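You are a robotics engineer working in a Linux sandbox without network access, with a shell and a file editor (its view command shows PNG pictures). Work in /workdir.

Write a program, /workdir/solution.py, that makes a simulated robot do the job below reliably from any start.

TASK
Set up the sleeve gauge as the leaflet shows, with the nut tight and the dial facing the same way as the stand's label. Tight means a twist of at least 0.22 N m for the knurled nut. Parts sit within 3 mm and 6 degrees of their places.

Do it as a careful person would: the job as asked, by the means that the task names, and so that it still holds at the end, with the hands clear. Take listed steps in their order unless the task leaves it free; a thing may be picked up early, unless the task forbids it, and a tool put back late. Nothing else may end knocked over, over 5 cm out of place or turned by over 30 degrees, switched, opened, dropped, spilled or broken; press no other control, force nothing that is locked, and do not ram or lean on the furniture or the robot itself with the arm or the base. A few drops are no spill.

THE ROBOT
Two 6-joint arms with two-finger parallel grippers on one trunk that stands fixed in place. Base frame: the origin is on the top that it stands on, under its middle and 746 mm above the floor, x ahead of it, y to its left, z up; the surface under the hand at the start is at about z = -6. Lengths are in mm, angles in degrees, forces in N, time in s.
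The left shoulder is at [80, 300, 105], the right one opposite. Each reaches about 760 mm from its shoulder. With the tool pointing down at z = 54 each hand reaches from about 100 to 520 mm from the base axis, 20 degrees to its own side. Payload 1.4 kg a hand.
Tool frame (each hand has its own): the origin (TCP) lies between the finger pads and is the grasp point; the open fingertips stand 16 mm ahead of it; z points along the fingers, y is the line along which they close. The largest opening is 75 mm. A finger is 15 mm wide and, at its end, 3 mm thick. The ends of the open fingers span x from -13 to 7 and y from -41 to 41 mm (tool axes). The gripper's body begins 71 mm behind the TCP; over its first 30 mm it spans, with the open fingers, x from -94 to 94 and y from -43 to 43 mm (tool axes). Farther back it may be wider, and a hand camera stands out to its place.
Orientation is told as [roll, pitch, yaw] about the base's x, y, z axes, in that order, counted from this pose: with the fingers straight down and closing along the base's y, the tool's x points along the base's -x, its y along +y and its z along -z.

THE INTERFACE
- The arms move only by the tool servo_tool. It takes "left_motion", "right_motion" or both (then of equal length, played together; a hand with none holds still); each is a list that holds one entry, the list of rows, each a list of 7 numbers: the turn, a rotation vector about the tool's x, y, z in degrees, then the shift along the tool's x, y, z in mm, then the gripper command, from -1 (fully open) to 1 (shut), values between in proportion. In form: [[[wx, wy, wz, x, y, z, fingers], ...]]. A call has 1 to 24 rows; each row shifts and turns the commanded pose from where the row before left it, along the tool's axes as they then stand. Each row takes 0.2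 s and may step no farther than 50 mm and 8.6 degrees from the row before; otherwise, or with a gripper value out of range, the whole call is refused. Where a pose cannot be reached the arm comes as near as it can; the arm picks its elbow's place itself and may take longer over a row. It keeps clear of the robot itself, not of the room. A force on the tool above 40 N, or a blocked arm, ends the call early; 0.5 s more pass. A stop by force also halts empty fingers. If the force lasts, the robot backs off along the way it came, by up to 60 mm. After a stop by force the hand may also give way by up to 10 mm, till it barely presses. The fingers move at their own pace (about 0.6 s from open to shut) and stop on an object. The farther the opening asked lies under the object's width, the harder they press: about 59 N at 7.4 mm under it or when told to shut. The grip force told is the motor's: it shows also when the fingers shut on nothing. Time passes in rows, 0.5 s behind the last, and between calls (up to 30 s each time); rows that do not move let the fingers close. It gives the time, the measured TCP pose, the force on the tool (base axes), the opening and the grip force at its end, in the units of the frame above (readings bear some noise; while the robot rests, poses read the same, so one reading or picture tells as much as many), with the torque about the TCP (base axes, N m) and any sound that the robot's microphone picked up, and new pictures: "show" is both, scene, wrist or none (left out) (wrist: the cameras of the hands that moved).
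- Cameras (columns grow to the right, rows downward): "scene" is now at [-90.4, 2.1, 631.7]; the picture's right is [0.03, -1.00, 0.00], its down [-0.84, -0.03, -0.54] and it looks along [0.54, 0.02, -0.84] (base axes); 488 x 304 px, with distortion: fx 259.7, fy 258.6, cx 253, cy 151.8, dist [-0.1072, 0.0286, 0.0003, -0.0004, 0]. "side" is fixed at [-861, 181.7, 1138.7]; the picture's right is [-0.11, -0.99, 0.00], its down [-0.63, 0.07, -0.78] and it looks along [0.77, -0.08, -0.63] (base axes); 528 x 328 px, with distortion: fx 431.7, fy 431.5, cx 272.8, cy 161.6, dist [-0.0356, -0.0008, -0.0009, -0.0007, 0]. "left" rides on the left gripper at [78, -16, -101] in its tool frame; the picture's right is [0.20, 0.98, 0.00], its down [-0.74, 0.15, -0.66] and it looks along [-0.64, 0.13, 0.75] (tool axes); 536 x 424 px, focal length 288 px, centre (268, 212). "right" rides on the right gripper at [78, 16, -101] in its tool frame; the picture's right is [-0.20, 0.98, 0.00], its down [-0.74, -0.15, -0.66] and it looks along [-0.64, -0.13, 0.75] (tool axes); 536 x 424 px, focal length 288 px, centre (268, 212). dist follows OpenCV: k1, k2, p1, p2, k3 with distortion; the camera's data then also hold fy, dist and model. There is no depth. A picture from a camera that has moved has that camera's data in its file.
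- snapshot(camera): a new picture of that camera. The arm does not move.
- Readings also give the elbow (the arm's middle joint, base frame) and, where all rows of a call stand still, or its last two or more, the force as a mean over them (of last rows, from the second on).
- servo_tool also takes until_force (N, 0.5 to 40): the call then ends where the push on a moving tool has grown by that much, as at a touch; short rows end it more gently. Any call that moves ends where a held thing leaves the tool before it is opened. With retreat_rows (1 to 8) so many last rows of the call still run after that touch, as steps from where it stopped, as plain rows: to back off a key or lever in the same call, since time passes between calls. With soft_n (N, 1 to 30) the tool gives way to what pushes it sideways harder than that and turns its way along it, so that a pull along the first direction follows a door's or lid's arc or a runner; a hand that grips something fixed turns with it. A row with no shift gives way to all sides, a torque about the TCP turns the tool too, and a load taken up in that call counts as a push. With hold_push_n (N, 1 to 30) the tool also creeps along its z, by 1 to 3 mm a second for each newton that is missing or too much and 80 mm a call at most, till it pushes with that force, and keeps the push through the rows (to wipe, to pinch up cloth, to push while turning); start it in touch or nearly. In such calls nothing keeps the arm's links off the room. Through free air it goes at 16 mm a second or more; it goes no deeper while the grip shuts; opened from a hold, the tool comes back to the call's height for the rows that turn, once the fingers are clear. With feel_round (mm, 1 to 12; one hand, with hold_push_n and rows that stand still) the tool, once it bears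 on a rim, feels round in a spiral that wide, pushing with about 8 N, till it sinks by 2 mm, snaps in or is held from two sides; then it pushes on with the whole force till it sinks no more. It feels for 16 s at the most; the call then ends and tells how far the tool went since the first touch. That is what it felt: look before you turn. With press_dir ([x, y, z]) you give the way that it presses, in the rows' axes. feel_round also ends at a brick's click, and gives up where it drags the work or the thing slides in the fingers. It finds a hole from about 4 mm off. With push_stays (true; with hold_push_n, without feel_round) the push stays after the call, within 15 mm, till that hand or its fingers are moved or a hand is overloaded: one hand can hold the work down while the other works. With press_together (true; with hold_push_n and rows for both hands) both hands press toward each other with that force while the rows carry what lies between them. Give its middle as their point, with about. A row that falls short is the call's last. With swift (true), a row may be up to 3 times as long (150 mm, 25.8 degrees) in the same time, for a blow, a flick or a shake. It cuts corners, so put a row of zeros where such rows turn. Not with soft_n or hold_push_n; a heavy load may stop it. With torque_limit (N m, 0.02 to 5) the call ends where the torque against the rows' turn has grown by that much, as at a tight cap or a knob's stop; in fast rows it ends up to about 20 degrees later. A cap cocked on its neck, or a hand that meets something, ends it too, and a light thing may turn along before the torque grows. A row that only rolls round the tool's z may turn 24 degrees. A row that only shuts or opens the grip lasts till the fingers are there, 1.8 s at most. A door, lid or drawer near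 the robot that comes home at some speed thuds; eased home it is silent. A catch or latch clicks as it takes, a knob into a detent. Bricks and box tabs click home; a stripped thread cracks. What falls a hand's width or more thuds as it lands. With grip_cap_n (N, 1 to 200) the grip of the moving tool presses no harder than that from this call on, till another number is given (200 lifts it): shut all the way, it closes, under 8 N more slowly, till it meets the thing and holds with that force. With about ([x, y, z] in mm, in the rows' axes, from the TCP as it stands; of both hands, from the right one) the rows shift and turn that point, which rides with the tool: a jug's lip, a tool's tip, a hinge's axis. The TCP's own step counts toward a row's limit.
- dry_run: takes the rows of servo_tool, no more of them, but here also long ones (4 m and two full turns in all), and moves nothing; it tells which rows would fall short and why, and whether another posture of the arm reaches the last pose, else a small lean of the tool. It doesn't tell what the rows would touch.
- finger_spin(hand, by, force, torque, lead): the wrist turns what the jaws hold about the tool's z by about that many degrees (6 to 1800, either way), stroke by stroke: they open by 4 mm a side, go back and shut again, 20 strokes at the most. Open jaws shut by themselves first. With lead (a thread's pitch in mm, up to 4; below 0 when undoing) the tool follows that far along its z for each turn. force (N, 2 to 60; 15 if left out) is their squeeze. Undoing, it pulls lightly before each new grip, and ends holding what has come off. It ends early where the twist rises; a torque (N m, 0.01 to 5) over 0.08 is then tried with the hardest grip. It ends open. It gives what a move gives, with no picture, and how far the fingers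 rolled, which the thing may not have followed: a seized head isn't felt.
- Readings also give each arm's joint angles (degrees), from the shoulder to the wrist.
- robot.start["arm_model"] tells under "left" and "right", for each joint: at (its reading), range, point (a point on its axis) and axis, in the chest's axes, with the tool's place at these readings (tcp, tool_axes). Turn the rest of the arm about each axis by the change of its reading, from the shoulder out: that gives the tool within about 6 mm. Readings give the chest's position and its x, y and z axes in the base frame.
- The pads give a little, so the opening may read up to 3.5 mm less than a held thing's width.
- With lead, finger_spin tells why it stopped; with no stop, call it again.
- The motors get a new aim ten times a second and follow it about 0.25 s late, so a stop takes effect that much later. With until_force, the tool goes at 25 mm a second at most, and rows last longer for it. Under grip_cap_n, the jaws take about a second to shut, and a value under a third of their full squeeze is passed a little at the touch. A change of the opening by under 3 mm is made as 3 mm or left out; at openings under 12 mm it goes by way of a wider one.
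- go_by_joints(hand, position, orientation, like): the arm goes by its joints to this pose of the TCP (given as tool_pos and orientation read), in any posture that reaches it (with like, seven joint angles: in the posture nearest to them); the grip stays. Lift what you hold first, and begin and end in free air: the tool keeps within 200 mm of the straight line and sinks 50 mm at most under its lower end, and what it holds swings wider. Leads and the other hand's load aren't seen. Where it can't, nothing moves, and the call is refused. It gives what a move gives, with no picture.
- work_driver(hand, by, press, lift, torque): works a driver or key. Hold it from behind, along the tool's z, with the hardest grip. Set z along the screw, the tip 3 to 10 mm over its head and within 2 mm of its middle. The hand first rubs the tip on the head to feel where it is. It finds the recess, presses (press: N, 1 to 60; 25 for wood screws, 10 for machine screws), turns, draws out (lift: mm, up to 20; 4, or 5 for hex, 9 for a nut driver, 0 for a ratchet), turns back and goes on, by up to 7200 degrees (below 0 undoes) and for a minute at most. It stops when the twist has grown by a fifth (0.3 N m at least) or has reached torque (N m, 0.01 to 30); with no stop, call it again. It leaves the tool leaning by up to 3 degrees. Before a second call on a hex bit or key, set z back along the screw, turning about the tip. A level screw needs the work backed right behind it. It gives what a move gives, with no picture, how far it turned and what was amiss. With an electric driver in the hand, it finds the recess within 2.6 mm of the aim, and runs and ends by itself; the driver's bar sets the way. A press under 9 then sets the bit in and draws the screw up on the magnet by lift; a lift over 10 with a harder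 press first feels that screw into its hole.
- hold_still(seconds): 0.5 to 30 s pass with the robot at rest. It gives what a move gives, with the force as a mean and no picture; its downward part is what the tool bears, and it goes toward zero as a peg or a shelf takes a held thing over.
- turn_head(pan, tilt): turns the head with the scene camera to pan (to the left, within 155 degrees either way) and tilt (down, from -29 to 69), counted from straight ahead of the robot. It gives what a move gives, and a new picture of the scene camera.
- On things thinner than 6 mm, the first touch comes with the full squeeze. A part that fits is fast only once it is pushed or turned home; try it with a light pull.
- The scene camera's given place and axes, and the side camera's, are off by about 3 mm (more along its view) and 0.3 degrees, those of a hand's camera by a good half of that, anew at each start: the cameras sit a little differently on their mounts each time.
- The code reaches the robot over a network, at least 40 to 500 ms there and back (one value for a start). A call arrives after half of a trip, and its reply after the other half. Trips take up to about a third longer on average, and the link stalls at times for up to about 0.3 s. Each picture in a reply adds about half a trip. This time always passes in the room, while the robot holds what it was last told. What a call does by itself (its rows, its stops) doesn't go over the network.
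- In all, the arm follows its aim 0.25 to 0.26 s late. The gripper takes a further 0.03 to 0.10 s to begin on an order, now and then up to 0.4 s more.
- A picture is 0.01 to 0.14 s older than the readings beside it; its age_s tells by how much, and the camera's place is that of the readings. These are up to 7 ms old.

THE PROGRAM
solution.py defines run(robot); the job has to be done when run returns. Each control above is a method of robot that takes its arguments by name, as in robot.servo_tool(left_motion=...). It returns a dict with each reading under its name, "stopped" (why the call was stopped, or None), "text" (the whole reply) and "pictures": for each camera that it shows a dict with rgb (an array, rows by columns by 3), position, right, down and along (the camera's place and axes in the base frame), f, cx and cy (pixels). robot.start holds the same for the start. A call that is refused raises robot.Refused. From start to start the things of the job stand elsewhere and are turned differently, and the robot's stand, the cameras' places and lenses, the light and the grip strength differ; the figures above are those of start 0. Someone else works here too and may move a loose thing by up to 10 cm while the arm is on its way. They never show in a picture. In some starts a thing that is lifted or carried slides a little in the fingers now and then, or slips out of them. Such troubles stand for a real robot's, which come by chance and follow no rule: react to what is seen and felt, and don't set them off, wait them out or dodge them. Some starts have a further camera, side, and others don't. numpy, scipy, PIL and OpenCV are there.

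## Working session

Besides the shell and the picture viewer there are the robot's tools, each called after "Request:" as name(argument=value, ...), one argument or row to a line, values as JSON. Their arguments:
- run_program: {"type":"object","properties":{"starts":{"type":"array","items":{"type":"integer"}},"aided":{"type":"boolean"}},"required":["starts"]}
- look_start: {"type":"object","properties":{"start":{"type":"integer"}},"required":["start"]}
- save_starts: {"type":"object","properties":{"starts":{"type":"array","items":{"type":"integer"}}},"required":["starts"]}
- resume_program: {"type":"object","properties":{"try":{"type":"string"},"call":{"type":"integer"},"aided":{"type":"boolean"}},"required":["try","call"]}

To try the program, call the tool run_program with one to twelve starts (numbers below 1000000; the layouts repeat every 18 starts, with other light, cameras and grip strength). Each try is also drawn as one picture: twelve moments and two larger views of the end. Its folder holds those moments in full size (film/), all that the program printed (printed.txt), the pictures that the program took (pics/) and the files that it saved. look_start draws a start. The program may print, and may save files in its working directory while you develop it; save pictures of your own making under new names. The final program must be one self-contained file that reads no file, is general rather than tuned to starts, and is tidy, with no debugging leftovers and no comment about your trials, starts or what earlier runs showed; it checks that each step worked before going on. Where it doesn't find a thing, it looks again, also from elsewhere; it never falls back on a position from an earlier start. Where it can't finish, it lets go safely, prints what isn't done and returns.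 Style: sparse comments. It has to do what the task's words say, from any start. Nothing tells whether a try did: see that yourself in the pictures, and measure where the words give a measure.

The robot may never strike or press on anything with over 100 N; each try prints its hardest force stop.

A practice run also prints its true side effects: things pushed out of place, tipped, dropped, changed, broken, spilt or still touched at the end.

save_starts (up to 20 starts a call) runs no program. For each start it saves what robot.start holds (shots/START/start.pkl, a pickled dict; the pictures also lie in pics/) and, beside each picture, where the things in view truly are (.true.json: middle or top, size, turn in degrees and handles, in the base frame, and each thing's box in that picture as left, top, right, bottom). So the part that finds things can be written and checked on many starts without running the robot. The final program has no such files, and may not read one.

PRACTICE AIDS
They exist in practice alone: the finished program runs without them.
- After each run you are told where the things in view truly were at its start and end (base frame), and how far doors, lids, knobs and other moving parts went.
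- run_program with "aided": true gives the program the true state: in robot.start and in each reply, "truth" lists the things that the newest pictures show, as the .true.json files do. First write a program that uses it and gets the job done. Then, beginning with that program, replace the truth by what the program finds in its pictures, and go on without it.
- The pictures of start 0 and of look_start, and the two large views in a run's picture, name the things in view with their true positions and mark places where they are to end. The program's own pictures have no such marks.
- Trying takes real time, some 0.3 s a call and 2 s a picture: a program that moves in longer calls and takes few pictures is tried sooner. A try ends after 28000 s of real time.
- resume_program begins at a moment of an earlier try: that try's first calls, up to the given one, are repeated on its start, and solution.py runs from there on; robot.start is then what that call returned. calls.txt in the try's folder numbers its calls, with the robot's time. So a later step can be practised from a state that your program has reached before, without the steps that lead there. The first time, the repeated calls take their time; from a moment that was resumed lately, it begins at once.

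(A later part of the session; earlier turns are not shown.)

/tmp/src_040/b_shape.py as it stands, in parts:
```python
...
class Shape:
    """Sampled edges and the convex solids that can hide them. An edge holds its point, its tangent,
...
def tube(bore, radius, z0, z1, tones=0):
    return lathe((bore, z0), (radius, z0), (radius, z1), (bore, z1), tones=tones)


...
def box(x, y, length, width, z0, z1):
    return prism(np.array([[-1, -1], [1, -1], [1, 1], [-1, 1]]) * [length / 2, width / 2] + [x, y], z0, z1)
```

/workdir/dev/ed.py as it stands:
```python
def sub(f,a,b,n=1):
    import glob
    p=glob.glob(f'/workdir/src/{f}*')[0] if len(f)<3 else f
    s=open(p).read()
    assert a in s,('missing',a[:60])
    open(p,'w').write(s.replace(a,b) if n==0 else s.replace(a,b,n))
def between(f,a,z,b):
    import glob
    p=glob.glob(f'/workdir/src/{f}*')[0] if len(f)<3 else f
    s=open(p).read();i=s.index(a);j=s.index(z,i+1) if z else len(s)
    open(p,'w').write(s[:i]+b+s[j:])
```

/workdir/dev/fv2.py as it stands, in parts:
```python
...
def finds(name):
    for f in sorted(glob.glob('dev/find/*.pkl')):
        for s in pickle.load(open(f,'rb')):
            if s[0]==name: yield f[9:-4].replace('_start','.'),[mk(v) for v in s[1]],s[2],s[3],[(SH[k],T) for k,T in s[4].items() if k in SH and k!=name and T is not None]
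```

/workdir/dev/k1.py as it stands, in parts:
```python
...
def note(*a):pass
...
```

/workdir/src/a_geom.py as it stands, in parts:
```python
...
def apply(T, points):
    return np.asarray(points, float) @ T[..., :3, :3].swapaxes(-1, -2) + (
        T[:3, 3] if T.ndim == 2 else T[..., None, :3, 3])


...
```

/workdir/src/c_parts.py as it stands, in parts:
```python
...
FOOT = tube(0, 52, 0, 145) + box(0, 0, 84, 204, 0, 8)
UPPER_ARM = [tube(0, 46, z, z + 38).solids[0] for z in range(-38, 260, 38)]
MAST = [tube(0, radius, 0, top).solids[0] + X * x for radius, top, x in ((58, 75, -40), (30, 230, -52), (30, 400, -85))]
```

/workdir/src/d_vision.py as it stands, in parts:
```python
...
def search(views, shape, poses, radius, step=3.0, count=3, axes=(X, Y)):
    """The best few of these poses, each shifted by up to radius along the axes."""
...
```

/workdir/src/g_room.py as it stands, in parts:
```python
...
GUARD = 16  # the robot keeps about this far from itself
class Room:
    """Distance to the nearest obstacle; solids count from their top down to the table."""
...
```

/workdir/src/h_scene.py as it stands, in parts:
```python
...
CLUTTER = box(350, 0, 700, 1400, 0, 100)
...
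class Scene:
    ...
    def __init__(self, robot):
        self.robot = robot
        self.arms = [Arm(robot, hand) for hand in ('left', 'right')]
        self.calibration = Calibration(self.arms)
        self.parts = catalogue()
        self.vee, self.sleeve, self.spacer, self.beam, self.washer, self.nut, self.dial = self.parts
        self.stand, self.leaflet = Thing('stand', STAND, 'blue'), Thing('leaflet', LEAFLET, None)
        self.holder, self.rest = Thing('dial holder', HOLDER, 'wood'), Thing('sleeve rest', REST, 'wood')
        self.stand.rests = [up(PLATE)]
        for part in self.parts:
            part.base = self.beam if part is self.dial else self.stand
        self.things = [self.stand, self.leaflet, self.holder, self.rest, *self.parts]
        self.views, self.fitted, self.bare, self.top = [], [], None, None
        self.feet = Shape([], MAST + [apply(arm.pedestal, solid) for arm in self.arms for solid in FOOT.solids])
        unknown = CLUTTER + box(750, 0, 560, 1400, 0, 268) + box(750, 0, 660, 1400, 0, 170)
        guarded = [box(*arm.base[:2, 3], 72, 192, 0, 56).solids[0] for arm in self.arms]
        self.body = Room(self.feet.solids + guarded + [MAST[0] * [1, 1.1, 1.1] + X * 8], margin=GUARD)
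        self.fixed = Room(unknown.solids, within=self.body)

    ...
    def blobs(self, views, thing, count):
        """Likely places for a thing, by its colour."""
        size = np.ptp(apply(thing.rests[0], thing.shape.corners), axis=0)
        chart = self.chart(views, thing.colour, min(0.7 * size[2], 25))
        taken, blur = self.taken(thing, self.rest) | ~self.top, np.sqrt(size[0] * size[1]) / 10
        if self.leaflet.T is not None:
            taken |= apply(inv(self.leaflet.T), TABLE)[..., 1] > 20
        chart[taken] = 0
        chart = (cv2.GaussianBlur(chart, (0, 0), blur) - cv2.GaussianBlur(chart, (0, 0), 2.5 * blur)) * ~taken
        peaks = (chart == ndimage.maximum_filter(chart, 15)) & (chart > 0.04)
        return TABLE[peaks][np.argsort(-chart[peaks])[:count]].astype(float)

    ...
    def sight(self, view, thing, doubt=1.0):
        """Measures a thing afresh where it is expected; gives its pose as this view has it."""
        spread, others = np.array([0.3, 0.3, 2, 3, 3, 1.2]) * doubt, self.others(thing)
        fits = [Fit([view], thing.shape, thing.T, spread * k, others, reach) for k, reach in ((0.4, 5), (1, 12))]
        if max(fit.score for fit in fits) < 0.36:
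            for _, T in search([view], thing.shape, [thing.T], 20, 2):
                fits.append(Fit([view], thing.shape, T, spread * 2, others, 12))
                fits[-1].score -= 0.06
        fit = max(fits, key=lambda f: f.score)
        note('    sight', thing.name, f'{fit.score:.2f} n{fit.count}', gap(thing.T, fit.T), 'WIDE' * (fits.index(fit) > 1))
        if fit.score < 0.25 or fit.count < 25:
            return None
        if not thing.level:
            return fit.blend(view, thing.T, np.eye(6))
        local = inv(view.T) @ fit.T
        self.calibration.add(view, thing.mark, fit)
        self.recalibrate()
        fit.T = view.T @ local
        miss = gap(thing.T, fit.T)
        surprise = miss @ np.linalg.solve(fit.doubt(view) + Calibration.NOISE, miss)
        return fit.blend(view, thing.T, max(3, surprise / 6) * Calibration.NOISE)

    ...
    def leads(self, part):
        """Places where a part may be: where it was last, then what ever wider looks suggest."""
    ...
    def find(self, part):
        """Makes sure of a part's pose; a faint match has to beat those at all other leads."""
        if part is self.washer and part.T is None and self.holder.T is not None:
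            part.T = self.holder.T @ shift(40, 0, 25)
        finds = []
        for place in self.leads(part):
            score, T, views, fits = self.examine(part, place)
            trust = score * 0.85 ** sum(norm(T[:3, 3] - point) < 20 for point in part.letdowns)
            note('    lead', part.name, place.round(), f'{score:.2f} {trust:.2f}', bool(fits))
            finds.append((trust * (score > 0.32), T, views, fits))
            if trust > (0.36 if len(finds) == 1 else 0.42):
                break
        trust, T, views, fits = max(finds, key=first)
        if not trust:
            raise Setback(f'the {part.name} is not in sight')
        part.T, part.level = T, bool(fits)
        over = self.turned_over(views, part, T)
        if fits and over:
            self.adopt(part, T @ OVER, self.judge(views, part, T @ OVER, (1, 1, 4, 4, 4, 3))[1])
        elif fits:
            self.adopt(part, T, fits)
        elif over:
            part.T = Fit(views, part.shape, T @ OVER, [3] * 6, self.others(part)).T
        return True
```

```bash
cd /workdir && python - <<'E'
import sys;sys.path.insert(0,'dev')
from ed import *
between('c',"MAST = [",None,"""MAST = [tube(0, 30, 0, top).solids[0] + X * x for top, x in ((230, -52), (400, -85))]
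MAST_FOOT = tube(0, 55, 0, 50) + tube(0, 35, 50, 90)
""")
sub('h',"""        self.feet = Shape([], MAST + [apply(arm.pedestal, solid) for arm in self.arms for solid in FOOT.solids])
        unknown = CLUTTER + box(750, 0, 560, 1400, 0, 268) + box(750, 0, 660, 1400, 0, 170)
        guarded = [box(*arm.base[:2, 3], 72, 192, 0, 56).solids[0] for arm in self.arms]
        self.body = Room(self.feet.solids + guarded + [MAST[0] * [1, 1.1, 1.1] + X * 8], margin=GUARD)
""","""        posts = MAST + [apply(arm.pedestal, solid) for arm in self.arms for solid in FOOT.solids]
        guarded = [box(*arm.base[:2, 3], 72, 192, 0, 56).solids[0] for arm in self.arms]
        guarded.append(tube(0, 63, 0, 82).solids[0] - X * 37)
        self.feet = Shape([], posts + MAST_FOOT.solids)
        self.body = Room(posts + guarded, within=Room(MAST_FOOT.solids), margin=GUARD)
        unknown = CLUTTER + box(750, 0, 560, 1400, 0, 268) + box(750, 0, 660, 1400, 0, 170)
""")
sub('h',"[..., 1] > 20","[..., 1] > 100")
sub('h',"""        finds = []
        for place in self.leads(part):
""","""        best, enough = (0, None, [], []), 0.36
        for place in self.leads(part):
""")
sub('h',"""            finds.append((trust * (score > 0.32), T, views, fits))
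            if trust > (0.36 if len(finds) == 1 else 0.42):
                break
        trust, T, views, fits = max(finds, key=first)
""","""            best = max(best, (trust * (score > 0.32), T, views, fits), key=first)
            if trust > enough:
                break
            enough = 0.42
        trust, T, views, fits = best
""")
E
cat src/d_vision.py; sed -n 1,200p src/b_shape.py | head -120
```

```text
# ------------------------------------------------------------------ vision

def camera_pose(picture):
    axes = np.array([picture['right'], picture['down'], picture['along']], float).T
    u, _, vt = np.linalg.svd(axes)
    return pose(u @ vt, picture['position'])


def sample(image, uv):
    uv = np.asarray(uv, np.float32)
    grid = uv.reshape(-1, uv.shape[-2], 2)
    out = cv2.remap(image, grid, None, cv2.INTER_LINEAR, borderMode=cv2.BORDER_REPLICATE)
    return out.reshape(uv.shape[:-1] + image.shape[2:])


class View:
    """One picture, with its camera's pose and the pixels that the robot does not hide."""

    def __init__(self, picture):
        self.rgb = np.asarray(picture['rgb'], np.float32)
        self.T = camera_pose(picture)
        self.f = np.array([picture['f'], picture.get('fy', picture['f'])], float)
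        self.centre = np.array([picture['cx'], picture['cy']], float) - 0.5
        self.dist = np.array(picture.get('dist', np.zeros(5)), float)
        r, g, b = np.moveaxis(16 * np.sqrt(self.rgb + 8), 2, 0)
        channels = [((r + 2 * g + b) / 4, 0.6), (1.3 * (r - g), 0.9), (1.3 * ((r + g) / 2 - b), 0.9)]
        tone = np.dstack([cv2.GaussianBlur(c, (0, 0), blur) for c, blur in channels])
        self.du = cv2.Scharr(tone, -1, 1, 0, scale=1 / 32)
        self.dv = cv2.Scharr(tone, -1, 0, 1, scale=1 / 32)
        self.grain = float(np.median(np.sqrt((self.du ** 2 + self.dv ** 2).sum(2))))
        self.clear = np.zeros(self.rgb.shape[:2], np.uint8)
        self.clear[3:-3, 3:-3] = 1

    def response(self):
        """For eight directions, how strong an edge runs near each pixel, less the clutter round it."""
        uu, vv, uv = (cv2.GaussianBlur((a * b).sum(2), (0, 0), 0.7) for a, b in
                      ((self.du, self.du), (self.dv, self.dv), (self.du, self.dv)))
        maps = []
        for a in np.radians(every(45)):
            bias = (uu - vv) * float(np.cos(a)) + 2 * uv * float(np.sin(a))
            power = (np.sqrt(abs(uu + vv + bias) / 2) - 1.5 * np.sqrt(abs(uu + vv - bias) / 2) - 0.5).clip(0)
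            maps.append(cv2.blur(cv2.dilate(power / (power + 2.5) * self.clear, np.ones((3, 3))), (3, 3)))
        clutter = cv2.blur(np.mean(maps, 0), (21, 21))
        return (100 * (maps - clutter) * self.clear).astype(np.int8).reshape(8, -1)

    def pixels(self, local):
        xy = local[..., :2] / np.maximum(local[..., 2:], 5)
        r2 = np.minimum((xy * xy).sum(-1, keepdims=True), 3)
        return xy * (1 + self.dist[0] * r2 + self.dist[1] * r2 * r2) * self.f + self.centre

    def project(self, points):
        return self.pixels((points - self.T[:3, 3]) @ self.T[:3, :3])

    def shows(self, uv):
        u, v = np.moveaxis(np.rint(uv).astype(int), -1, 0)
        return self.clear[np.clip(v, 0, len(self.clear) - 1), np.clip(u, 0, self.clear.shape[1] - 1)] > 0

    def uncovered(self, solids, margin):
        """The clear pixels that these convex solids, given in camera axes, do not hide."""
        clear = self.clear.copy()
        for solid in solids:
            if (solid[:, 2] > 10).sum() > 2:
                uv = np.clip(self.pixels(solid[solid[:, 2] > 10]), -3000, 3000)
                hull = cv2.convexHull(np.rint(uv).astype(np.int32))
                cv2.fillConvexPoly(clear, hull, 0)
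                cv2.polylines(clear, [hull], True, 0, 2 * margin)
        return clear

    def trace(self, shape, T, others=(), spacing=2.5, masked=True):
        """The model's visible edges: points, pixels, normals in the picture, weights, contrasts."""
        eye = self.T[:3, 3]
        points, tangents, weight, contrast = shape.visible(apply(inv(T), eye))
        world = apply(T, points)
        uv = self.project(world)
        along = self.project(apply(T, points + 0.5 * tangents)) - uv
        normals = unit(np.c_[-along[:, 1], along[:, 0]])
        keep = self.shows(uv) if masked else np.ones(len(uv), bool)
        for other, at in others:
            keep[keep] = ~other.hides(apply(inv(at), world[keep]), apply(inv(at), eye), 0.7)
        keep = np.flatnonzero(keep)
        keep = keep[np.argsort(-weight[keep], kind='stable')]
        keep = keep[np.unique(np.floor(uv[keep] / spacing) @ [1, 4096], return_index=True)[1]]
        return points[keep], uv[keep], normals[keep], weight[keep], contrast[keep]

    def edges_near(self, uv, normals, contrast, reach):
        """Offsets and strengths (0 to 1) of the picture's edges along each normal."""
        s = np.arange(-reach - 0.7, reach + 1, 0.7)
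        line = uv[:, None] + normals[:, None] * s[:, None]
        side = np.c_[-normals[:, 1], normals[:, 0]][:, None]
        du, dv = (sum(sample(d, line + k * side) for k in (-1.2, 0, 1.2)) / 3 for d in (self.du, self.dv))
        nu, nv = normals.T[:, :, None, None]
        rise = du * nu + dv * nv
        across = norm(rise, axis=2) * (rise[..., 0] * contrast[:, None] >= 0)
        askew = norm(dv * nu - du * nv, axis=2)
        a, b, c = across[:, :-2], across[:, 1:-1], across[:, 2:]
        offset = s[1:-1] + 0.35 * (a - c) / np.minimum(a - 2 * b + c, -1e-6)
        power = np.maximum(b - 1.2 * askew[:, 1:-1] - 0.5 * self.grain, 0)
        strength = power / (power + 2.5 + self.grain) * ((b >= a) & (b > c) & self.shows(line[:, 1:-1]))
        strength *= (b / (ndimage.maximum_filter1d(b, 9, axis=1) + 1e-6)) ** 2
        best = np.argsort(-strength, 1)[:, :4]
        return np.take_along_axis(offset, best, 1).clip(-99, 99), np.take_along_axis(strength, best, 1)


def outline_match(views, shape, T, offsets):
    """How well the model's edges lie on the pictures' edges, for each shift of the pose T."""
    found, shown, whole = 0, 0, 1
    for view in views:
        _, uv, normals, weight, _ = view.trace(shape, T, spacing=5, masked=False)
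        moves = view.project(T[:3, 3] + offsets) - view.project(T[:3, 3])
        u, v = np.moveaxis(np.rint(uv + moves[:, None]).astype(int), 2, 0)
        pixel = np.ravel_multi_index((v, u), view.clear.shape, 'clip')
        found = found + view.response[np.rint(heading(normals) / 22.5).astype(int) % 8, pixel] @ weight / 100
        shown, whole = shown + view.clear.ravel()[pixel] @ weight, max(whole, weight.sum())
    return found / np.maximum(shown, 0.6 * whole)


def search(views, shape, poses, radius, step=3.0, count=3, axes=(X, Y)):
    """The best few of these poses, each shifted by up to radius along the axes."""
    line = np.arange(-(radius // step), radius // step + 1) * step
    offsets = np.array(list(itertools.product(line, repeat=len(axes)))) @ axes
    scores = np.array([outline_match(views, shape, T, offsets) for T in poses])
    found = []
    for i in np.argsort(-scores.max(1)):
        T = pose(p=offsets[scores[i].argmax()]) @ poses[i]
        if len(found) < count and all(norm(gap(T, other)) > 16 for _, other in found):
            found.append((scores[i].max(), T))
    return found


class Fit:
    """A model pulled onto the edges in some views, from a first guess with the given spread."""

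    def __init__(self, views, shape, guess, spread, others=(), reach=8):
        spread = np.asarray(spread, float)
        prior = np.diag(spread ** -2.0) if spread.ndim == 1 else np.linalg.inv(spread)
        self.T, self.size = guess, norm(shape.edges[:, :3], axis=1).max()
        self.score, self.count, self.information = 0.0, 0, np.zeros((6, 6))
        width = reach / 2
        while True:
            traces = [(view, *view.trace(shape, self.T, others)) for view in views]
            traces = [(*t, *t[0].edges_near(t[2], t[3], t[5], 2 * width + 1.5)) for t in traces if len(t[1]) > 3]
            if not traces:
                return
            for _ in range(4):
                pull = self.weigh(traces, width)
                step = np.linalg.solve(self.information + prior, pull - prior @ gap(guess, self.T))
                self.T = nudge(self.T, step)
            if width <= 0.8:
                break
            width = max(0.8, width * 0.55)
        self.weigh(traces, 1.0)
        self.score /= shape.par

    def doubt(self, view):
        """Covariance of the pose; a model that is a hair off in size is far off in range."""
        ray = np.r_[0, 0, 0, (self.T - view.T)[:3, 3] * 0.4 / self.size]
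        return 2 * inv(self.information + np.eye(6) * 1e-4) + np.outer(ray, ray)

    def blend(self, view, expected, covariance):
        """The likeliest pose, given an expected one."""
        return nudge(expected, covariance @ np.linalg.solve(covariance + self.doubt(view), gap(expected, self.T)))

    def weigh(self, traces, width):
        self.information, pull, found, total, self.count = np.zeros((6, 6)), np.zeros(6), 0.0, 0.0, 0
        for view, points, uv, normals, weight, _, offsets, strengths in traces:
            world = apply(self.T, points)
            now = view.project(world)
            slope = np.stack([((view.project(world + 0.1 * a) - now) * normals).sum(1) * 10 for a in (X, Y, Z)], 1)
            jacobian = np.c_[np.radians(np.cross(world - self.T[:3, 3], slope)), slope]
            miss = offsets - ((now - uv) * normals).sum(1, keepdims=True)
            match = strengths * np.exp(-0.5 * (miss / width) ** 2)
            share = weight[:, None] * match / (match.sum(1, keepdims=True) + 0.25)
            self.information += jacobian.T @ (jacobian * share.sum(1, keepdims=True))
            pull += jacobian.T @ (share * miss).sum(1)
            found, total = found + weight @ match.max(1), total + weight.sum()
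            self.count += len(points)
        self.score = found / total
        return pull


# ------------------------------------------------------------ part models

class Shape:
    """Sampled edges and the convex solids that can hide them. An edge holds its point, its tangent,
    the normals of the faces to its right and left, its weights as a crease and as an outline, and
    the two faces' tones (-1 black, 1 white, 0 unknown)."""

    par = 1.0  # how well the edges show, against those of a plain part

    def __init__(self, edges, solids):
        self.edges, self.solids = np.array(edges, float).reshape(-1, 16), solids
        self.corners = np.vstack(solids) if solids else np.zeros((0, 3))

    def planes(self):
        return [np.unique(ConvexHull(s).equations.round(5), axis=0) for s in self.solids]

    def __add__(self, other):
        return Shape(np.vstack([self.edges, other.edges]), self.solids + other.solids)

    def moved(self, T):
        e = self.edges.copy()
        e[:, :12] = (e[:, :12].reshape(-1, 3) @ T[:3, :3].T).reshape(-1, 12)
        e[:, :3] += T[:3, 3]
        return Shape(e, [apply(T, s) for s in self.solids])

    def stressed(self):
        return Shape(self.edges * np.r_[np.ones(12), 2, 2, 1, 1], self.solids)

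    def holds(self, points):
        return np.any([(points @ p[:, :3].T + p[:, 3]).max(1) < -0.5 for p in self.planes], 0)

    def hides(self, points, eye, grow=-0.3):
        hidden = np.zeros(len(points), bool)
        for planes in self.planes:
            outside = points @ planes[:, :3].T + planes[:, 3] - grow
            rate = (eye - points) @ planes[:, :3].T
            at = -outside / np.where(abs(rate) < 1e-9, 1e-9, rate)
            enter = np.where(rate < 0, at, 0).max(1, initial=0)
            leave = np.where(rate >= 0, at, 1).min(1, initial=1)
            hidden |= enter < leave
        return hidden

    def visible(self, eye):
        """Points, tangents, weights and expected contrasts of the edges seen from eye."""
        e = self.edges
        ray = eye - e[:, :3]
        a, b = (ray * e[:, 6:9]).sum(1) > 0, (ray * e[:, 9:12]).sum(1) > 0
        weight = np.where(a ^ b, e[:, 13], e[:, 12] * (a & b))
        keep = np.flatnonzero(weight > 0)
        keep = keep[~self.hides(e[keep, :3], eye)]
        return e[keep, :3], e[keep, 3:6], weight[keep], (a * e[:, 14] - b * e[:, 15])[keep]


def edge(p, q, right, left, crease=0.6, tone=0):
    p, q = np.asarray(p, float), np.asarray(q, float)
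    n = max(1, round(norm(q - p) / 1.5))
    rest = np.r_[unit(q - p), right, left, crease, 1, tone, tone]
    return list(np.c_[p + np.outer((np.arange(n) + 0.5) / n, q - p), np.tile(rest, (n, 1))])


def circle(radius, count, z=0.0):
    a = np.arange(count) * 2 * np.pi / count
    return np.c_[radius * np.cos(a), radius * np.sin(a), np.full(count, z)]


def lathe(*profile, tones=0):
    """A turned part from its (radius, height) profile: up the outside, then down the bore."""
    P = np.array(profile, float)
    step = np.roll(P, -1, 0) - P
    normals, tones = unit(np.c_[step[:, 1], -step[:, 0]]), np.broadcast_to(tones, len(P))
    edges, solids = [], []
    for k in np.flatnonzero(P[:, 0]):
        (r, z), (dr, dz), before, n = P[k], step[k], normals[k - 1], normals[k]
        for u in circle(1, max(12, round(r * 4.2))):
            edges.append(np.r_[u * r + Z * z, -u[1], u[0], 0, u * before[0] + Z * before[1],
                               u * n[0] + Z * n[1], 0.6, 1, tones[k - 1], tones[k]])
        if dz > 0:
            solids.append(np.vstack([circle(r, 20, z), circle(r + dr, 20, z + dz)]))
        if dz > 1.4:
            ring = circle(1, 96)
            for i in range(0, 96, 2):
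                edges += edge(ring[i] * r + Z * z, ring[i] * (r + dr) + Z * (z + dz),
                              ring[i + 1] * n[0] + Z * n[1], ring[i - 1] * n[0] + Z * n[1], 0, tones[k])
    return Shape(edges, solids)


def tube(bore, radius, z0, z1, tones=0):
    return lathe((bore, z0), (radius, z0), (radius, z1), (bore, z1), tones=tones)


def hole(x, radius, z0, z1):
    edges = tube(radius, radius + 1, z0, z1).edges
    return Shape(edges[norm(edges[:, :2], axis=1) < radius + 0.5], []).moved(shift(x, 0, 0))


def prism(outline, z0, z1, pieces=None):
    """An anticlockwise outline drawn up from z0 to z1; pieces lists its convex parts."""
    P = np.c_[np.array(outline, float)[:, :2], np.zeros(len(outline))]
    Q = np.roll(P, -1, 0)
    normals = unit(np.cross(Q - P, Z))
    edges = []
    for p, q, n, before in zip(P, Q, normals, np.roll(normals, 1, 0)):
        edges += edge(p + Z * z0, q + Z * z0, -Z, n) + edge(p + Z * z1, q + Z * z1, n, Z)
        edges += edge(p + Z * z0, p + Z * z1, n, before, 0.6 * (n @ before < 0.85))
    pieces = pieces or [list(range(len(P)))]
    return Shape(edges, [np.vstack([P[i] + Z * z0, P[i] + Z * z1]) for i in pieces])


def box(x, y, length, width, z0, z1):
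    return prism(np.array([[-1, -1], [1, -1], [1, 1], [-1, 1]]) * [length / 2, width / 2] + [x, y], z0, z1)
```

```bash
cd /workdir && python - <<'E'
import sys;sys.path.insert(0,'dev')
from ed import *
sub('h',"""        if max(fit.score for fit in fits) < 0.36:
            for _, T in search([view], thing.shape, [thing.T], 20, 2):""","""        if fits[0].count < 25:
            note('    sight', thing.name, '0.00 n0 HIDDEN')
            return thing.T
        if max(fit.score for fit in fits) < 0.36:
            for _, T in search([view], thing.shape, [thing.T], 20, 2):""")
sub('h','''"""Measures a thing afresh where it is expected; gives its pose as this view has it."""''','''"""Measures a thing afresh where it is expected, unless it is hidden; gives its pose as this view has it."""''')
E
dev/b; python -c "import solution"; rm -f notes.txt; python dev/un.py
export OMP_NUM_THREADS=1
(timeout 550 python dev/syn.py 0 45 > /tmp/s1.txt 2>&1 &) ; timeout 550 python dev/syn.py 45 90 > /tmp/s2.txt 2>&1; sleep 3; cat /tmp/s1.txt /tmp/s2.txt
```

```text
unused def run 1998
unused def run 2033
0 vee block room helps [ 600. -174.] stand [ 389. -134.] -145 reach 554.0 21.0 spacer pick [0, 15] put [16, 54]
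4 nut NO [ 149. -391.] stand [ 328. -213.] -146 reach 128.0 26.0 dial holder pick [0, 0] put [11, 46]
20 dial NO [194.  15.] stand [255. 282.] -74 reach 315.0 121.0 stand pick [36, 44] put [0, 0]
done ['0', '45']
done ['45', '90']
```

```bash
cd /workdir && dev/b x_drop; python -c "import solution"; rm -f notes.txt; cat dev/x_log.py
```

```text
import pickle,time,traceback
np.set_printoptions(precision=1,suppress=True,linewidth=200)
_N=open('notes.txt','w');_LOG=[];_FITS={};_pics=[0]
def note(*a): print(f'[{len(_LOG)}/{_pics[0]}]',*a,file=_N,flush=True)
class _Rec:
    def __init__(s,r): s.r=r;s.start=r.start;s.Refused=r.Refused
    def __getattr__(s,n):
        def f(**k):
            rep=getattr(s.r,n)(**k);c=dict(rep)
            if rep.get('pictures'): _pics[0]+=1;c['pictures']={h:{a:b for a,b in p.items() if a!='rgb'} for h,p in rep['pictures'].items()}
            _LOG.append((n,k,c))
            if rep.get('stopped'): note('STOP',rep['stopped'])
            if n!='dry_run' and 'short' in rep.get('text',''): note('SHORT',[l for l in rep['text'].split('\n') if 'short' in l])
            return rep
        return f
_fi=Fit.__init__
def _init(s,views,shape,guess,spread,others=(),*a,**k):
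    _fi(s,views,shape,guess,spread,others,*a,**k)
    for v in views:
        if hasattr(v,'n'):
            d=_FITS.setdefault(v.n,{})
            if s.score>d.get(id(shape),(0,))[0]: d[id(shape)]=(s.score,v.trace(shape,s.T,others)[1].astype(np.float32))
Fit.__init__=_init
_hv=HandView.__init__
def _hinit(s,arm): _hv(s,arm);s.n=_pics[0]
HandView.__init__=_hinit
_main=globals().get('run')
def run(robot):
    t=time.process_time()
    try: (globals().get('trial') or _main)(_Rec(robot))
    except Exception: note(traceback.format_exc());print(traceback.format_exc()[-300:])
    note('cpu',round(time.process_time()-t))
    pickle.dump((_LOG,robot.start,_FITS),open('log.pkl','wb'))
def fine(*a): note('~',*a)
import builtins as _b
def print(*a,**k):
    if k or not str(a[0]).startswith('Setback'): _b.print(*a,**k)
```

Request:
run_program(
  starts=[2,7,11,13,4],
  aided=true,
)

```text
start 2: the program ran to its end; ended at 2384 s after 1353 calls; force stops 0; side effects: none; picture: runs/047_start2/film.png
truly, at the start (base frame, mm): vee block middle [275.0, 216.0, 11.0], turned 164.0 degrees; test sleeve middle [373.0, 306.0, 25.0], turned -113.0 degrees; brass spacer middle [188.0, 154.0, 24.0], turned 86.0 degrees; gauge arm middle [259.0, -311.0, 2.0], turned -35.0 degrees; thick washer middle [446.0, -147.0, 21.0], turned -55.0 degrees; dial gauge middle [109.0, 84.0, 5.0], turned 123.0 degrees; knurled nut middle [392.0, 120.0, 5.0], turned 49.0 degrees; sleeve rest middle [373.0, 306.0, 7.0], turned -113.0 degrees; dial holder middle [423.0, -114.0, 11.0], turned -55.0 degrees; leaflet middle [642.0, 121.0, 129.0], turned -73.0 degrees
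truly, at the end (base frame, mm): vee block middle [272.0, 80.0, 33.0], turned -77.0 degrees; test sleeve middle [272.0, 80.0, 51.0], turned -77.0 degrees; brass spacer middle [289.0, 7.0, 46.0], turned 74.0 degrees; gauge arm middle [286.0, 19.0, 79.0], turned -77.0 degrees; thick washer middle [289.0, 6.0, 88.0], turned 4.0 degrees; dial gauge middle [272.0, 80.0, 109.0], turned -77.0 degrees; knurled nut middle [289.0, 7.0, 100.0], turned 142.0 degrees; sleeve rest middle [390.0, 350.0, 7.0], turned -134.0 degrees; dial holder middle [423.0, -114.0, 11.0], turned -56.0 degrees
The gauge is set up.

start 7: the program ran to its end; ended at 4381 s after 2380 calls; force stops 0; side effects: none; picture: runs/047_start7/film.png
truly, at the start (base frame, mm): vee block middle [328.0, 175.0, 6.0], turned 143.0 degrees; test sleeve middle [154.0, 231.0, 19.0], turned -22.0 degrees; brass spacer middle [535.0, -51.0, 18.0], turned 35.0 degrees; gauge arm middle [405.0, -298.0, -3.0], turned 108.0 degrees; thick washer middle [512.0, -298.0, 16.0], turned -70.0 degrees; dial gauge middle [285.0, -370.0, 0.0], turned -36.0 degrees; knurled nut middle [531.0, -149.0, 0.0], turned 107.0 degrees; dial holder middle [498.0, -260.0, 6.0], turned -70.0 degrees; sleeve rest middle [154.0, 231.0, 2.0], turned -22.0 degrees; leaflet middle [644.0, 97.0, 123.0], turned -63.0 degrees
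truly, at the end (base frame, mm): vee block middle [282.0, -8.0, 28.0], turned 121.0 degrees; test sleeve middle [282.0, -8.0, 45.0], turned 121.0 degrees; brass spacer middle [319.0, -73.0, 40.0], turned 8.0 degrees; gauge arm middle [313.0, -62.0, 74.0], turned -60.0 degrees; dial gauge middle [281.0, -8.0, 103.0], turned -61.0 degrees; knurled nut middle [320.0, -72.0, 94.0], turned 169.0 degrees; sleeve rest middle [150.0, 237.0, 2.0], turned -25.0 degrees; dial holder middle [498.0, -260.0, 6.0], turned -70.0 degrees
The gauge is set up.

start 11: the program ran to its end; ended at 2072 s after 1302 calls; force stops 0; side effects: none; picture: runs/047_start11/film.png
truly, at the start (base frame, mm): vee block middle [465.0, 389.0, 6.0], turned 173.0 degrees; test sleeve middle [565.0, 328.0, 20.0], turned -179.0 degrees; brass spacer middle [636.0, 161.0, 19.0], turned -14.0 degrees; gauge arm middle [233.0, 115.0, -3.0], turned 145.0 degrees; thick washer middle [230.0, -54.0, 16.0], turned -150.0 degrees; dial gauge middle [571.0, 63.0, 0.0], turned -53.0 degrees; knurled nut middle [462.0, 19.0, 0.0], turned 137.0 degrees; dial holder middle [264.0, -34.0, 6.0], turned -150.0 degrees; leaflet middle [669.0, -91.0, 124.0], turned -149.0 degrees; sleeve rest middle [565.0, 328.0, 2.0], turned -179.0 degrees
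truly, at the end (base frame, mm): vee block middle [511.0, 200.0, 28.0], turned 32.0 degrees; test sleeve middle [511.0, 200.0, 46.0], turned 32.0 degrees; brass spacer middle [447.0, 162.0, 41.0], turned -102.0 degrees; gauge arm middle [458.0, 167.0, 74.0], turned -149.0 degrees; thick washer middle [447.0, 161.0, 83.0], turned 131.0 degrees; dial gauge middle [511.0, 200.0, 104.0], turned -149.0 degrees; knurled nut middle [447.0, 161.0, 95.0], turned 91.0 degrees; sleeve rest middle [565.0, 328.0, 2.0], turned -179.0 degrees; dial holder middle [264.0, -34.0, 6.0], turned -150.0 degrees
The gauge is set up.

start 13: the program ran to its end; ended at 3402 s after 1724 calls; force stops 0; side effects: none; picture: runs/047_start13/film.png
truly, at the start (base frame, mm): vee block middle [290.0, 181.0, 10.0], turned -156.0 degrees; test sleeve middle [246.0, 312.0, 24.0], turned -109.0 degrees; brass spacer middle [371.0, 36.0, 23.0], turned 19.0 degrees; gauge arm middle [34.0, -144.0, 1.0], turned -149.0 degrees; thick washer middle [402.0, -257.0, 20.0], turned -52.0 degrees; dial gauge middle [181.0, -50.0, 17.0], turned 64.0 degrees; knurled nut middle [421.0, -19.0, 4.0], turned -22.0 degrees; dial holder middle [377.0, -225.0, 10.0], turned -52.0 degrees; sleeve rest middle [246.0, 312.0, 6.0], turned -109.0 degrees; leaflet middle [610.0, 7.0, 128.0], turned -97.0 degrees
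truly, at the end (base frame, mm): vee block middle [261.0, 40.0, 32.0], turned -83.0 degrees; test sleeve middle [263.0, 40.0, 50.0], turned -83.0 degrees; brass spacer middle [272.0, -34.0, 45.0], turned 127.0 degrees; gauge arm middle [271.0, -23.0, 78.0], turned -82.0 degrees; dial gauge middle [262.0, 39.0, 107.0], turned -81.0 degrees; knurled nut middle [272.0, -35.0, 99.0], turned 33.0 degrees; sleeve rest middle [245.0, 311.0, 6.0], turned -109.0 degrees; dial holder middle [377.0, -225.0, 10.0], turned -52.0 degrees
The gauge is set up.

start 4: the program ran to its end; ended at 1536 s after 993 calls; force stops 0; side effects: none; picture: runs/047_start4/film.png
truly, at the start (base frame, mm): vee block middle [307.0, 212.0, 12.0], turned 96.0 degrees; test sleeve middle [205.0, 177.0, 26.0], turned -86.0 degrees; brass spacer middle [354.0, 22.0, 24.0], turned -65.0 degrees; gauge arm middle [111.0, -89.0, 3.0], turned -91.0 degrees; thick washer middle [459.0, -284.0, 22.0], turned -90.0 degrees; dial gauge middle [272.0, -189.0, 6.0], turned 62.0 degrees; knurled nut middle [315.0, -313.0, 6.0], turned -142.0 degrees; dial holder middle [459.0, -244.0, 12.0], turned -90.0 degrees; leaflet middle [543.0, 157.0, 129.0], turned -61.0 degrees; sleeve rest middle [205.0, 177.0, 8.0], turned -86.0 degrees
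truly, at the end (base frame, mm): vee block middle [231.0, 24.0, 34.0], turned -77.0 degrees; test sleeve middle [232.0, 24.0, 51.0], turned -77.0 degrees; brass spacer middle [248.0, -49.0, 46.0], turned -47.0 degrees; gauge arm middle [245.0, -37.0, 80.0], turned -77.0 degrees; thick washer middle [248.0, -49.0, 89.0], turned -13.0 degrees; dial gauge middle [232.0, 24.0, 109.0], turned -73.0 degrees; knurled nut middle [248.0, -49.0, 101.0], turned -114.0 degrees; sleeve rest middle [197.0, 188.0, 8.0], turned -87.0 degrees; dial holder middle [459.0, -244.0, 12.0], turned -90.0 degrees; leaflet middle [543.0, 157.0, 129.0], turned -61.0 degrees
The gauge is set up.
```

```bash
cd /workdir && dev/s 047; echo; cat dev/tr.py; dev/n 047_start2 | grep -E "DROP|SETBACK|==|plan" | cut -c1-130
```

```text
2  |vee:L!27!aaL!36!aLsaL |sle:L |spa:L!71!aaL |gau:R!93!aR |was:R!108!aR |nut:L!124!aaLsL(180,t6.0) |dia:LsL!159!aaLsLsL [1353/192] cpu461
4  |vee:L!27!aL |sle:L!44!aL |spa:R!59! |gau:R!68!aR |was:R!85!aR |nut:R!101!aaRsL(180,t6.0) |dia:RsL!137! [993/140] cpu257
7  |vee:L!27!aaaaaaaaaaaL |sle:L!90!aaR |spa:R!108!aR |gau:R |was:R!138!aaaaaaaaaaaaaa!196!aaaaaaaaaaaaaa!254!aaaaaaaaaaaaaa!312!aaaaaaaaaaaaaaa!373!aaaaaaaaaaaaaa!431!aaaaaaaaaaaaaaaR~ |nut:R(180,t6.0) |dia:R [2380/523] cpu907
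11  |vee:aL!28!aL |sle:L |spa:L!52!aaL |gau:L!74!aL!79!aL |was:L!98!aL |nut:aL!117!aL!123!aaRsL~bb(155,t30.0) |dia:LsL [1302/170] cpu371
13 aaaaaaaaaaaa!76! |vee:L!81!aL |sle:L |spa:R!105!aaR~b~~b~b~b~~b~~b~b!132!~R |gau:RL |was:R |nut:R(180,t6.0) |dia:aRs~!198!a!204!a!210!aaRsR [1724/233] cpu923
11 [117/28] SETBACK test drop;11 [272/52] SETBACK test drop;11 [422/74] SETBACK test drop;11 [449/79] gauge arm is not where it was seen;11 [566/98] SETBACK test drop;11 [666/117] nut is not where it was seen;11 [702/123] SETBACK test drop;11 [864/144] pull 10 7.2;11 [906/148] pull 10 6.3;11 [935/150] pull 10 2.7;13 [281/76] dial is not in sight;13 [316/81] SETBACK test drop;13 [471/105] SETBACK test drop;13 [892/132] spacer does not go in;13 [1195/170] pull 145 1.0;13 [1516/198] SETBACK test drop;13 [1546/204] SETBACK there is no clear way for the right arm;13 [1573/210] SETBACK there is no clear way for the right arm;2 [109/27] SETBACK test drop;2 [148/36] vee block is not where it was seen;2 [346/71] SETBACK test drop;2 [500/93] SETBACK test drop;2 [613/108] SETBACK test drop;2 [717/124] SETBACK test drop;2 [835/144] pull 15 1.7;2 [1149/159] SETBACK test drop;4 [120/27] SETBACK test drop;4 [216/44] SETBACK test drop;4 [315/59] SETBACK test drop;4 [358/68] SETBACK test drop;4 [457/85] SETBACK test drop;4 [552/101] SETBACK test drop;4 [671/122] pull 20 1.6;4 [974/137] SETBACK test drop;7 [116/27] SETBACK test drop;7 [387/90] SETBACK test drop;7 [492/108] spacer is not where it was seen;7 [702/138] SETBACK test drop;7 [912/196] washer is not in sight;7 [1112/254] washer is not in sight;7 [1319/312] washer is not in sight;7 [1537/373] washer is not in sight;7 [1737/431] washer is not in sight;7 [2058/507] pull 150 6.6;7 [2086/509] pull 150 0.9;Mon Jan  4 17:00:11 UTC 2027

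"tr.py RUN name from to: true track"
import pickle,sys
L=pickle.load(open(f'runs/{sys.argv[1]}/log.pkl','rb'))[0];last=None
for i in range(int(sys.argv[3]),int(sys.argv[4])+1):
    c=L[i-1][2];t=[(*map(int,x['centre']),int(x['yaw']),x.get('tilt')) for x in c.get('truth',[]) if sys.argv[2] in x['name']]
    if t and t!=last: print(i,*t,c.get('left_gripper_width'),c.get('right_gripper_width'),end=' | ');last=t
[82/22] == vee block
[88/24] plan vee block left grasp 9 site 1 cost 4.6 pick 0.1 put 0.4
[107/27] DROP vee block 0.68 [-98.3 24.1 54.2]
[109/27] SETBACK test drop
[140/35] plan vee block left grasp 280 site 1 cost 13.7 pick 2.8 put 2.9
[148/36] SETBACK the vee block is not where it was seen
[174/43] plan vee block left grasp 231 site 259 cost 18.4 pick 3.6 put 2.3
[225/50] plan vee block left grasp 9 site 1 cost 4.6 pick 0.1 put 0.4
[268/57] == sleeve
[275/59] plan sleeve left grasp 11 site 1 cost 4.9 pick 0.2 put 0.6
[318/66] == spacer
[325/68] plan spacer left grasp 6 site 1 cost 5.2 pick 0.2 put 1.1
[344/71] DROP spacer 0.51 [-60.6 -29.5 133.1]
[346/71] SETBACK test drop
[384/79] plan spacer left grasp 17 site 1 cost 9.4 pick 2.3 put 3.1
[464/86] == gauge arm
[479/90] plan gauge arm right grasp 78 site 1 cost 8.0 pick 1.0 put 1.6
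[498/93] DROP gauge arm 0.38 [254 -11 92.]
[500/93] SETBACK test drop
[520/96] plan gauge arm right grasp 27 site 1 cost 5.5 pick 0.8 put 0.7
[582/103] == washer
[589/105] plan washer right grasp 6 site 1 cost 5.4 pick 0.4 put 1.0
[611/108] DROP washer 0.5 [107.4 54.5 102.1]
[613/108] SETBACK test drop
[633/111] plan washer right grasp 9 site 1 cost 5.9 pick 0.8 put 1.1
[681/118] == nut
[691/121] plan nut left grasp 6 site 1 cost 4.8 pick 0.5 put 0.3
[715/124] DROP nut 0.41 [-21.1 72.7 85.7]
[717/124] SETBACK test drop
[753/133] plan nut left grasp 68 site 88 cost 25.9 pick 5.1 put 3.7
[798/139] plan nut left grasp 17 site 1 cost 9.1 pick 2.3 put 2.8
[1076/146] == dial
[1087/150] plan dial left grasp 38 site 173 cost 14.8 pick 0.7 put 0.7
[1125/156] plan dial left grasp 30 site 1 cost 9.4 pick 2.6 put 2.8
[1147/159] DROP dial 0.85 [-115.2 40.7 131.8]
[1149/159] SETBACK test drop
[1185/168] plan dial left grasp 7 site 189 cost 25.8 pick 1.9 put 0.6
[1232/174] plan dial left grasp 29 site 236 cost 17.2 pick 2.7 put 2.7
[1291/183] plan dial left grasp 198 site 1 cost 4.8 pick 0.4 put 0.4
```

```bash
cd /workdir && python dev/tr.py 047_start2 "sleeve rest" 1 1353; echo; python dev/tr.py 047_start2 "dial gauge" 1140 1353; echo; dev/n 047_start2 | sed -n '/^\[1149/,/^\[1291/p' | grep -v "~" | cut -c1-150; echo; python dev/tr.py 047_start7 washer 690 2000
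```

```text
1 (373, 306, 7, -113, 0) 74.9 74.9 | 290 (373, 305, 7, -113, 0) 23.1 74.9 | 1148 (386, 354, 7, -124, 0) 61.1 74.9 | 1197 (387, 354, 7, -124, 0) 70.0 74.9 | 1210 (390, 350, 7, -134, 0) 52.8 74.9 | 
1140 (211, 471, 5, 90, 90) 70.0 74.9 | 1143 (211, 471, 54, 90, 90) 53.1 74.9 | 1146 (286, 357, 57, 20, 52) 52.8 74.9 | 1147 (303, 155, 132, -57, 13) 52.8 74.9 | 1148 (351, 311, 6, 55, 89) 61.1 74.9 | 1149 (349, 311, 5, 54, 90) 0.0 74.9 | 1210 (350, 312, 5, 54, 90) 52.8 74.9 | 1212 (349, 312, 49, 54, 90) 52.8 74.9 | 1215 (195, 476, 35, 30, 89) 52.8 74.9 | 1217 (195, 477, 11, 30, 90) 52.8 74.9 | 1218 (196, 477, 11, 30, 90) 52.8 74.9 | 1219 (196, 478, 8, 30, 90) 52.8 74.9 | 1220 (196, 477, 6, 30, 90) 52.8 74.9 | 1222 (196, 477, 5, 30, 90) 69.0 74.9 | 1245 (196, 478, 5, 30, 90) 53.1 74.9 | 1247 (195, 477, 53, 30, 90) 53.1 74.9 | 1250 (271, 85, 137, -17, 2) 53.1 74.9 | 1252 (271, 81, 137, -17, 1) 53.1 74.9 | 1253 (271, 80, 137, -17, 1) 53.1 74.9 | 1254 (272, 79, 138, -17, 0) 53.1 74.9 | 1255 (271, 80, 137, -17, 1) 53.1 74.9 | 1256 (273, 80, 137, -17, 1) 53.1 74.9 | 1257 (272, 80, 137, -17, 1) 53.1 74.9 | 1259 (271, 80, 134, -17, 1) 53.1 74.9 | 1260 (273, 80, 132, -17, 0) 53.1 74.9 | 1261 (272, 80, 133, -17, 0) 53.1 74.9 | 1262 (273, 80, 134, -17, 0) 53.1 74.9 | 1263 (272, 80, 132, -17, 0) 53.1 74.9 | 1264 (272, 80, 129, -17, 1) 53.1 74.9 | 1266 (271, 80, 125, -17, 0) 53.1 74.9 | 1267 (272, 80, 122, -17, 0) 53.1 74.9 | 1268 (272, 80, 119, -17, 1) 53.1 74.9 | 1269 (272, 80, 117, -17, 1) 53.1 74.9 | 1270 (272, 80, 115, -17, 1) 53.1 74.9 | 1271 (272, 80, 113, -17, 0) 53.1 74.9 | 1272 (272, 80, 109, -17, 1) 53.1 74.9 | 1275 (272, 80, 109, -17, 0) 69.0 74.9 | 1308 (271, 81, 155, -17, 0) 17.5 74.9 | 1309 (271, 80, 156, -17, 0) 17.5 74.9 | 1311 (269, 83, 147, -77, 1) 17.5 74.9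 | 1313 (272, 80, 137, -77, 1) 17.5 74.9 | 1314 (271, 81, 138, -77, 1) 17.5 74.9 | 1316 (272, 80, 138, -76, 0) 17.5 74.9 | 1317 (271, 81, 137, -77, 0) 17.5 74.9 | 1318 (272, 80, 137, -77, 0) 17.5 74.9 | 1320 (272, 80, 134, -77, 0) 17.5 74.9 | 1321 (272, 80, 134, -77, 1) 17.5 74.9 | 1322 (272, 80, 132, -77, 1) 17.5 74.9 | 1323 (271, 81, 131, -77, 1) 17.5 74.9 | 1324 (273, 79, 129, -77, 1) 17.5 74.9 | 1325 (273, 78, 125, -77, 0) 17.5 74.9 | 1326 (272, 80, 124, -77, 0) 17.5 74.9 | 1327 (272, 80, 120, -77, 0) 17.5 74.9 | 1328 (272, 80, 119, -77, 0) 17.5 74.9 | 1329 (272, 81, 118, -77, 1) 17.5 74.9 | 1330 (272, 80, 112, -77, 0) 17.5 74.9 | 1331 (272, 80, 111, -77, 1) 17.5 74.9 | 1332 (272, 80, 109, -77, 1) 17.5 74.9 | 1334 (272, 80, 109, -77, 0) 33.7 74.9 | 
[1149/159] SETBACK test drop
[1166/162] askew dial [298.9 128.7 3.8] [-0.2 0.9 -0.4] 0.0 0.20984954307334788 0.2243092459427807
[1166/162] lead dial [303 156 20.] 0.12 0.12 True
[1182/167] askew dial [356.7 305.8 8.8] [0 0 1.] 1 0.5173182773869366 0.5532705297913667
[1182/167] lead dial [357 305 9.] 0.56 0.56 True
[1185/168] votes dial [-2 0.2 -1.7]
[1185/168] plan dial left grasp 7 site 189 cost 25.8 pick 1.9 put 0.6
[1194/169] sight dial 0.54 n263 [0 0 -0.2 0.4 -0.6 -0.2] 
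[1196/170] sight dial 0.48 n281 [0.1 0 -0.1 0.4 -0.6 -0.6] 
[1209/170] grasp miss [0.3 0.2 0.4 0.1 0.4 5.3] tilt 0.0
[1210/170] width 52.8
[1213/171] hold dial 0.62 n0 [0.56, 0.51] [0.1 0.4 0 0.4 0 0.7] 
[1216/172] hold dial 0.53 n0 [0.47, 0.42] [0 0 0.1 -0.1 0 0.2] 
[1216/172] off [-0.7 0.9 0.1 -1.4 -1.6 23.5]
[1220/172] lowered dial 0.6 [-0.8 -0.5 0.6] tilt 1.0
[1232/174] lead dial [201 471 9.] 0.53 0.53 True
[1232/174] votes dial [1.9 1.9]
[1232/174] plan dial left grasp 29 site 236 cost 17.2 pick 2.7 put 2.7
[1240/175] sight dial 0.61 n261 [0.3 0.2 2.5 0.6 -0.6 0.3] 
[1242/176] sight dial 0.65 n232 [0.2 0.2 1.6 0.3 -0.2 -0.2] 
[1244/176] grasp miss [-0.2 0.2 0.1 0.7 0.1 -0.2] tilt 42.0
[1245/176] width 53.1
[1248/177] hold dial 0.84 n0 [0.78, 0.73] [0.2 -0.3 0 -0.7 0.1 -0.7] 
[1251/178] hold dial 0.75 n0 [0.7, 0.65] [0 0.4 -0.1 0.2 0.1 0.] 
[1251/178] sight gauge arm 0.78 n168 [0 0 0.2 0.2 0.1 0.2] 
[1251/178] off [1.2 0.5 0.1 -0.7 4.4 0.2]
[1258/179] hold dial 0.72 n0 [0.67, 0.62] [0 0 -0.1 0 0 -0.] 
[1258/179] sight gauge arm 0.78 n166 [0 0.1 0 0.2 0.1 0.3] 
[1258/179] off [0.3 0.3 -0.4 0 -0.1 4.1]
[1273/179] lowered dial 0.5 [-0.5 -0.6 0.5] tilt 48.0
[1284/181] lead dial [271 80 122.] 0.68 0.68 True
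[1291/183] votes dial [0 0 2 2.]

690 (512, -298, 16, -70, 0) 74.9 47.6 | 695 (513, -298, 16, -69, 0) 74.9 30.0 | 697 (510, -297, 59, -69, 1) 74.9 30.0 | 700 (449, -178, 131, -52, 6) 74.9 30.0 | 701 (430, -181, 7, -82, 90) 74.9 38.2 | 1967 (430, -181, 55, -82, 90) 74.9 30.8 | 1970 (348, -113, 141, -139, 122) 74.9 30.8 | 1971 (321, -74, 115, 180, 176) 74.9 30.8 | 1973 (320, -73, 104, 180, 176) 74.9 30.8 | 1974 (319, -73, 102, 180, 175) 74.9 30.8 | 1977 (319, -72, 104, 180, 175) 74.9 30.8 | 1978 (319, -72, 103, 180, 175) 74.9 30.8 | 1980 (320, -73, 99, 180, 176) 74.9 30.8 | 1981 (320, -73, 98, 180, 175) 74.9 30.8 | 1982 (320, -73, 95, 180, 175) 74.9 30.8 | 1983 (319, -73, 93, 180, 175) 74.9 30.8 | 1984 (320, -73, 88, -180, 175) 74.9 30.8 | 1985 (320, -73, 87, 180, 175) 74.9 30.8 | 1986 (320, -73, 85, -180, 175) 74.9 30.8 | 1987 (320, -72, 84, 180, 176) 74.9 30.8 | 1988 (319, -73, 84, 180, 175) 74.9 30.8 | 1992 (319, -73, 84, 180, 176) 74.9 30.8 | 1993 (319, -73, 83, 180, 180) 74.9 46.8 | 
```

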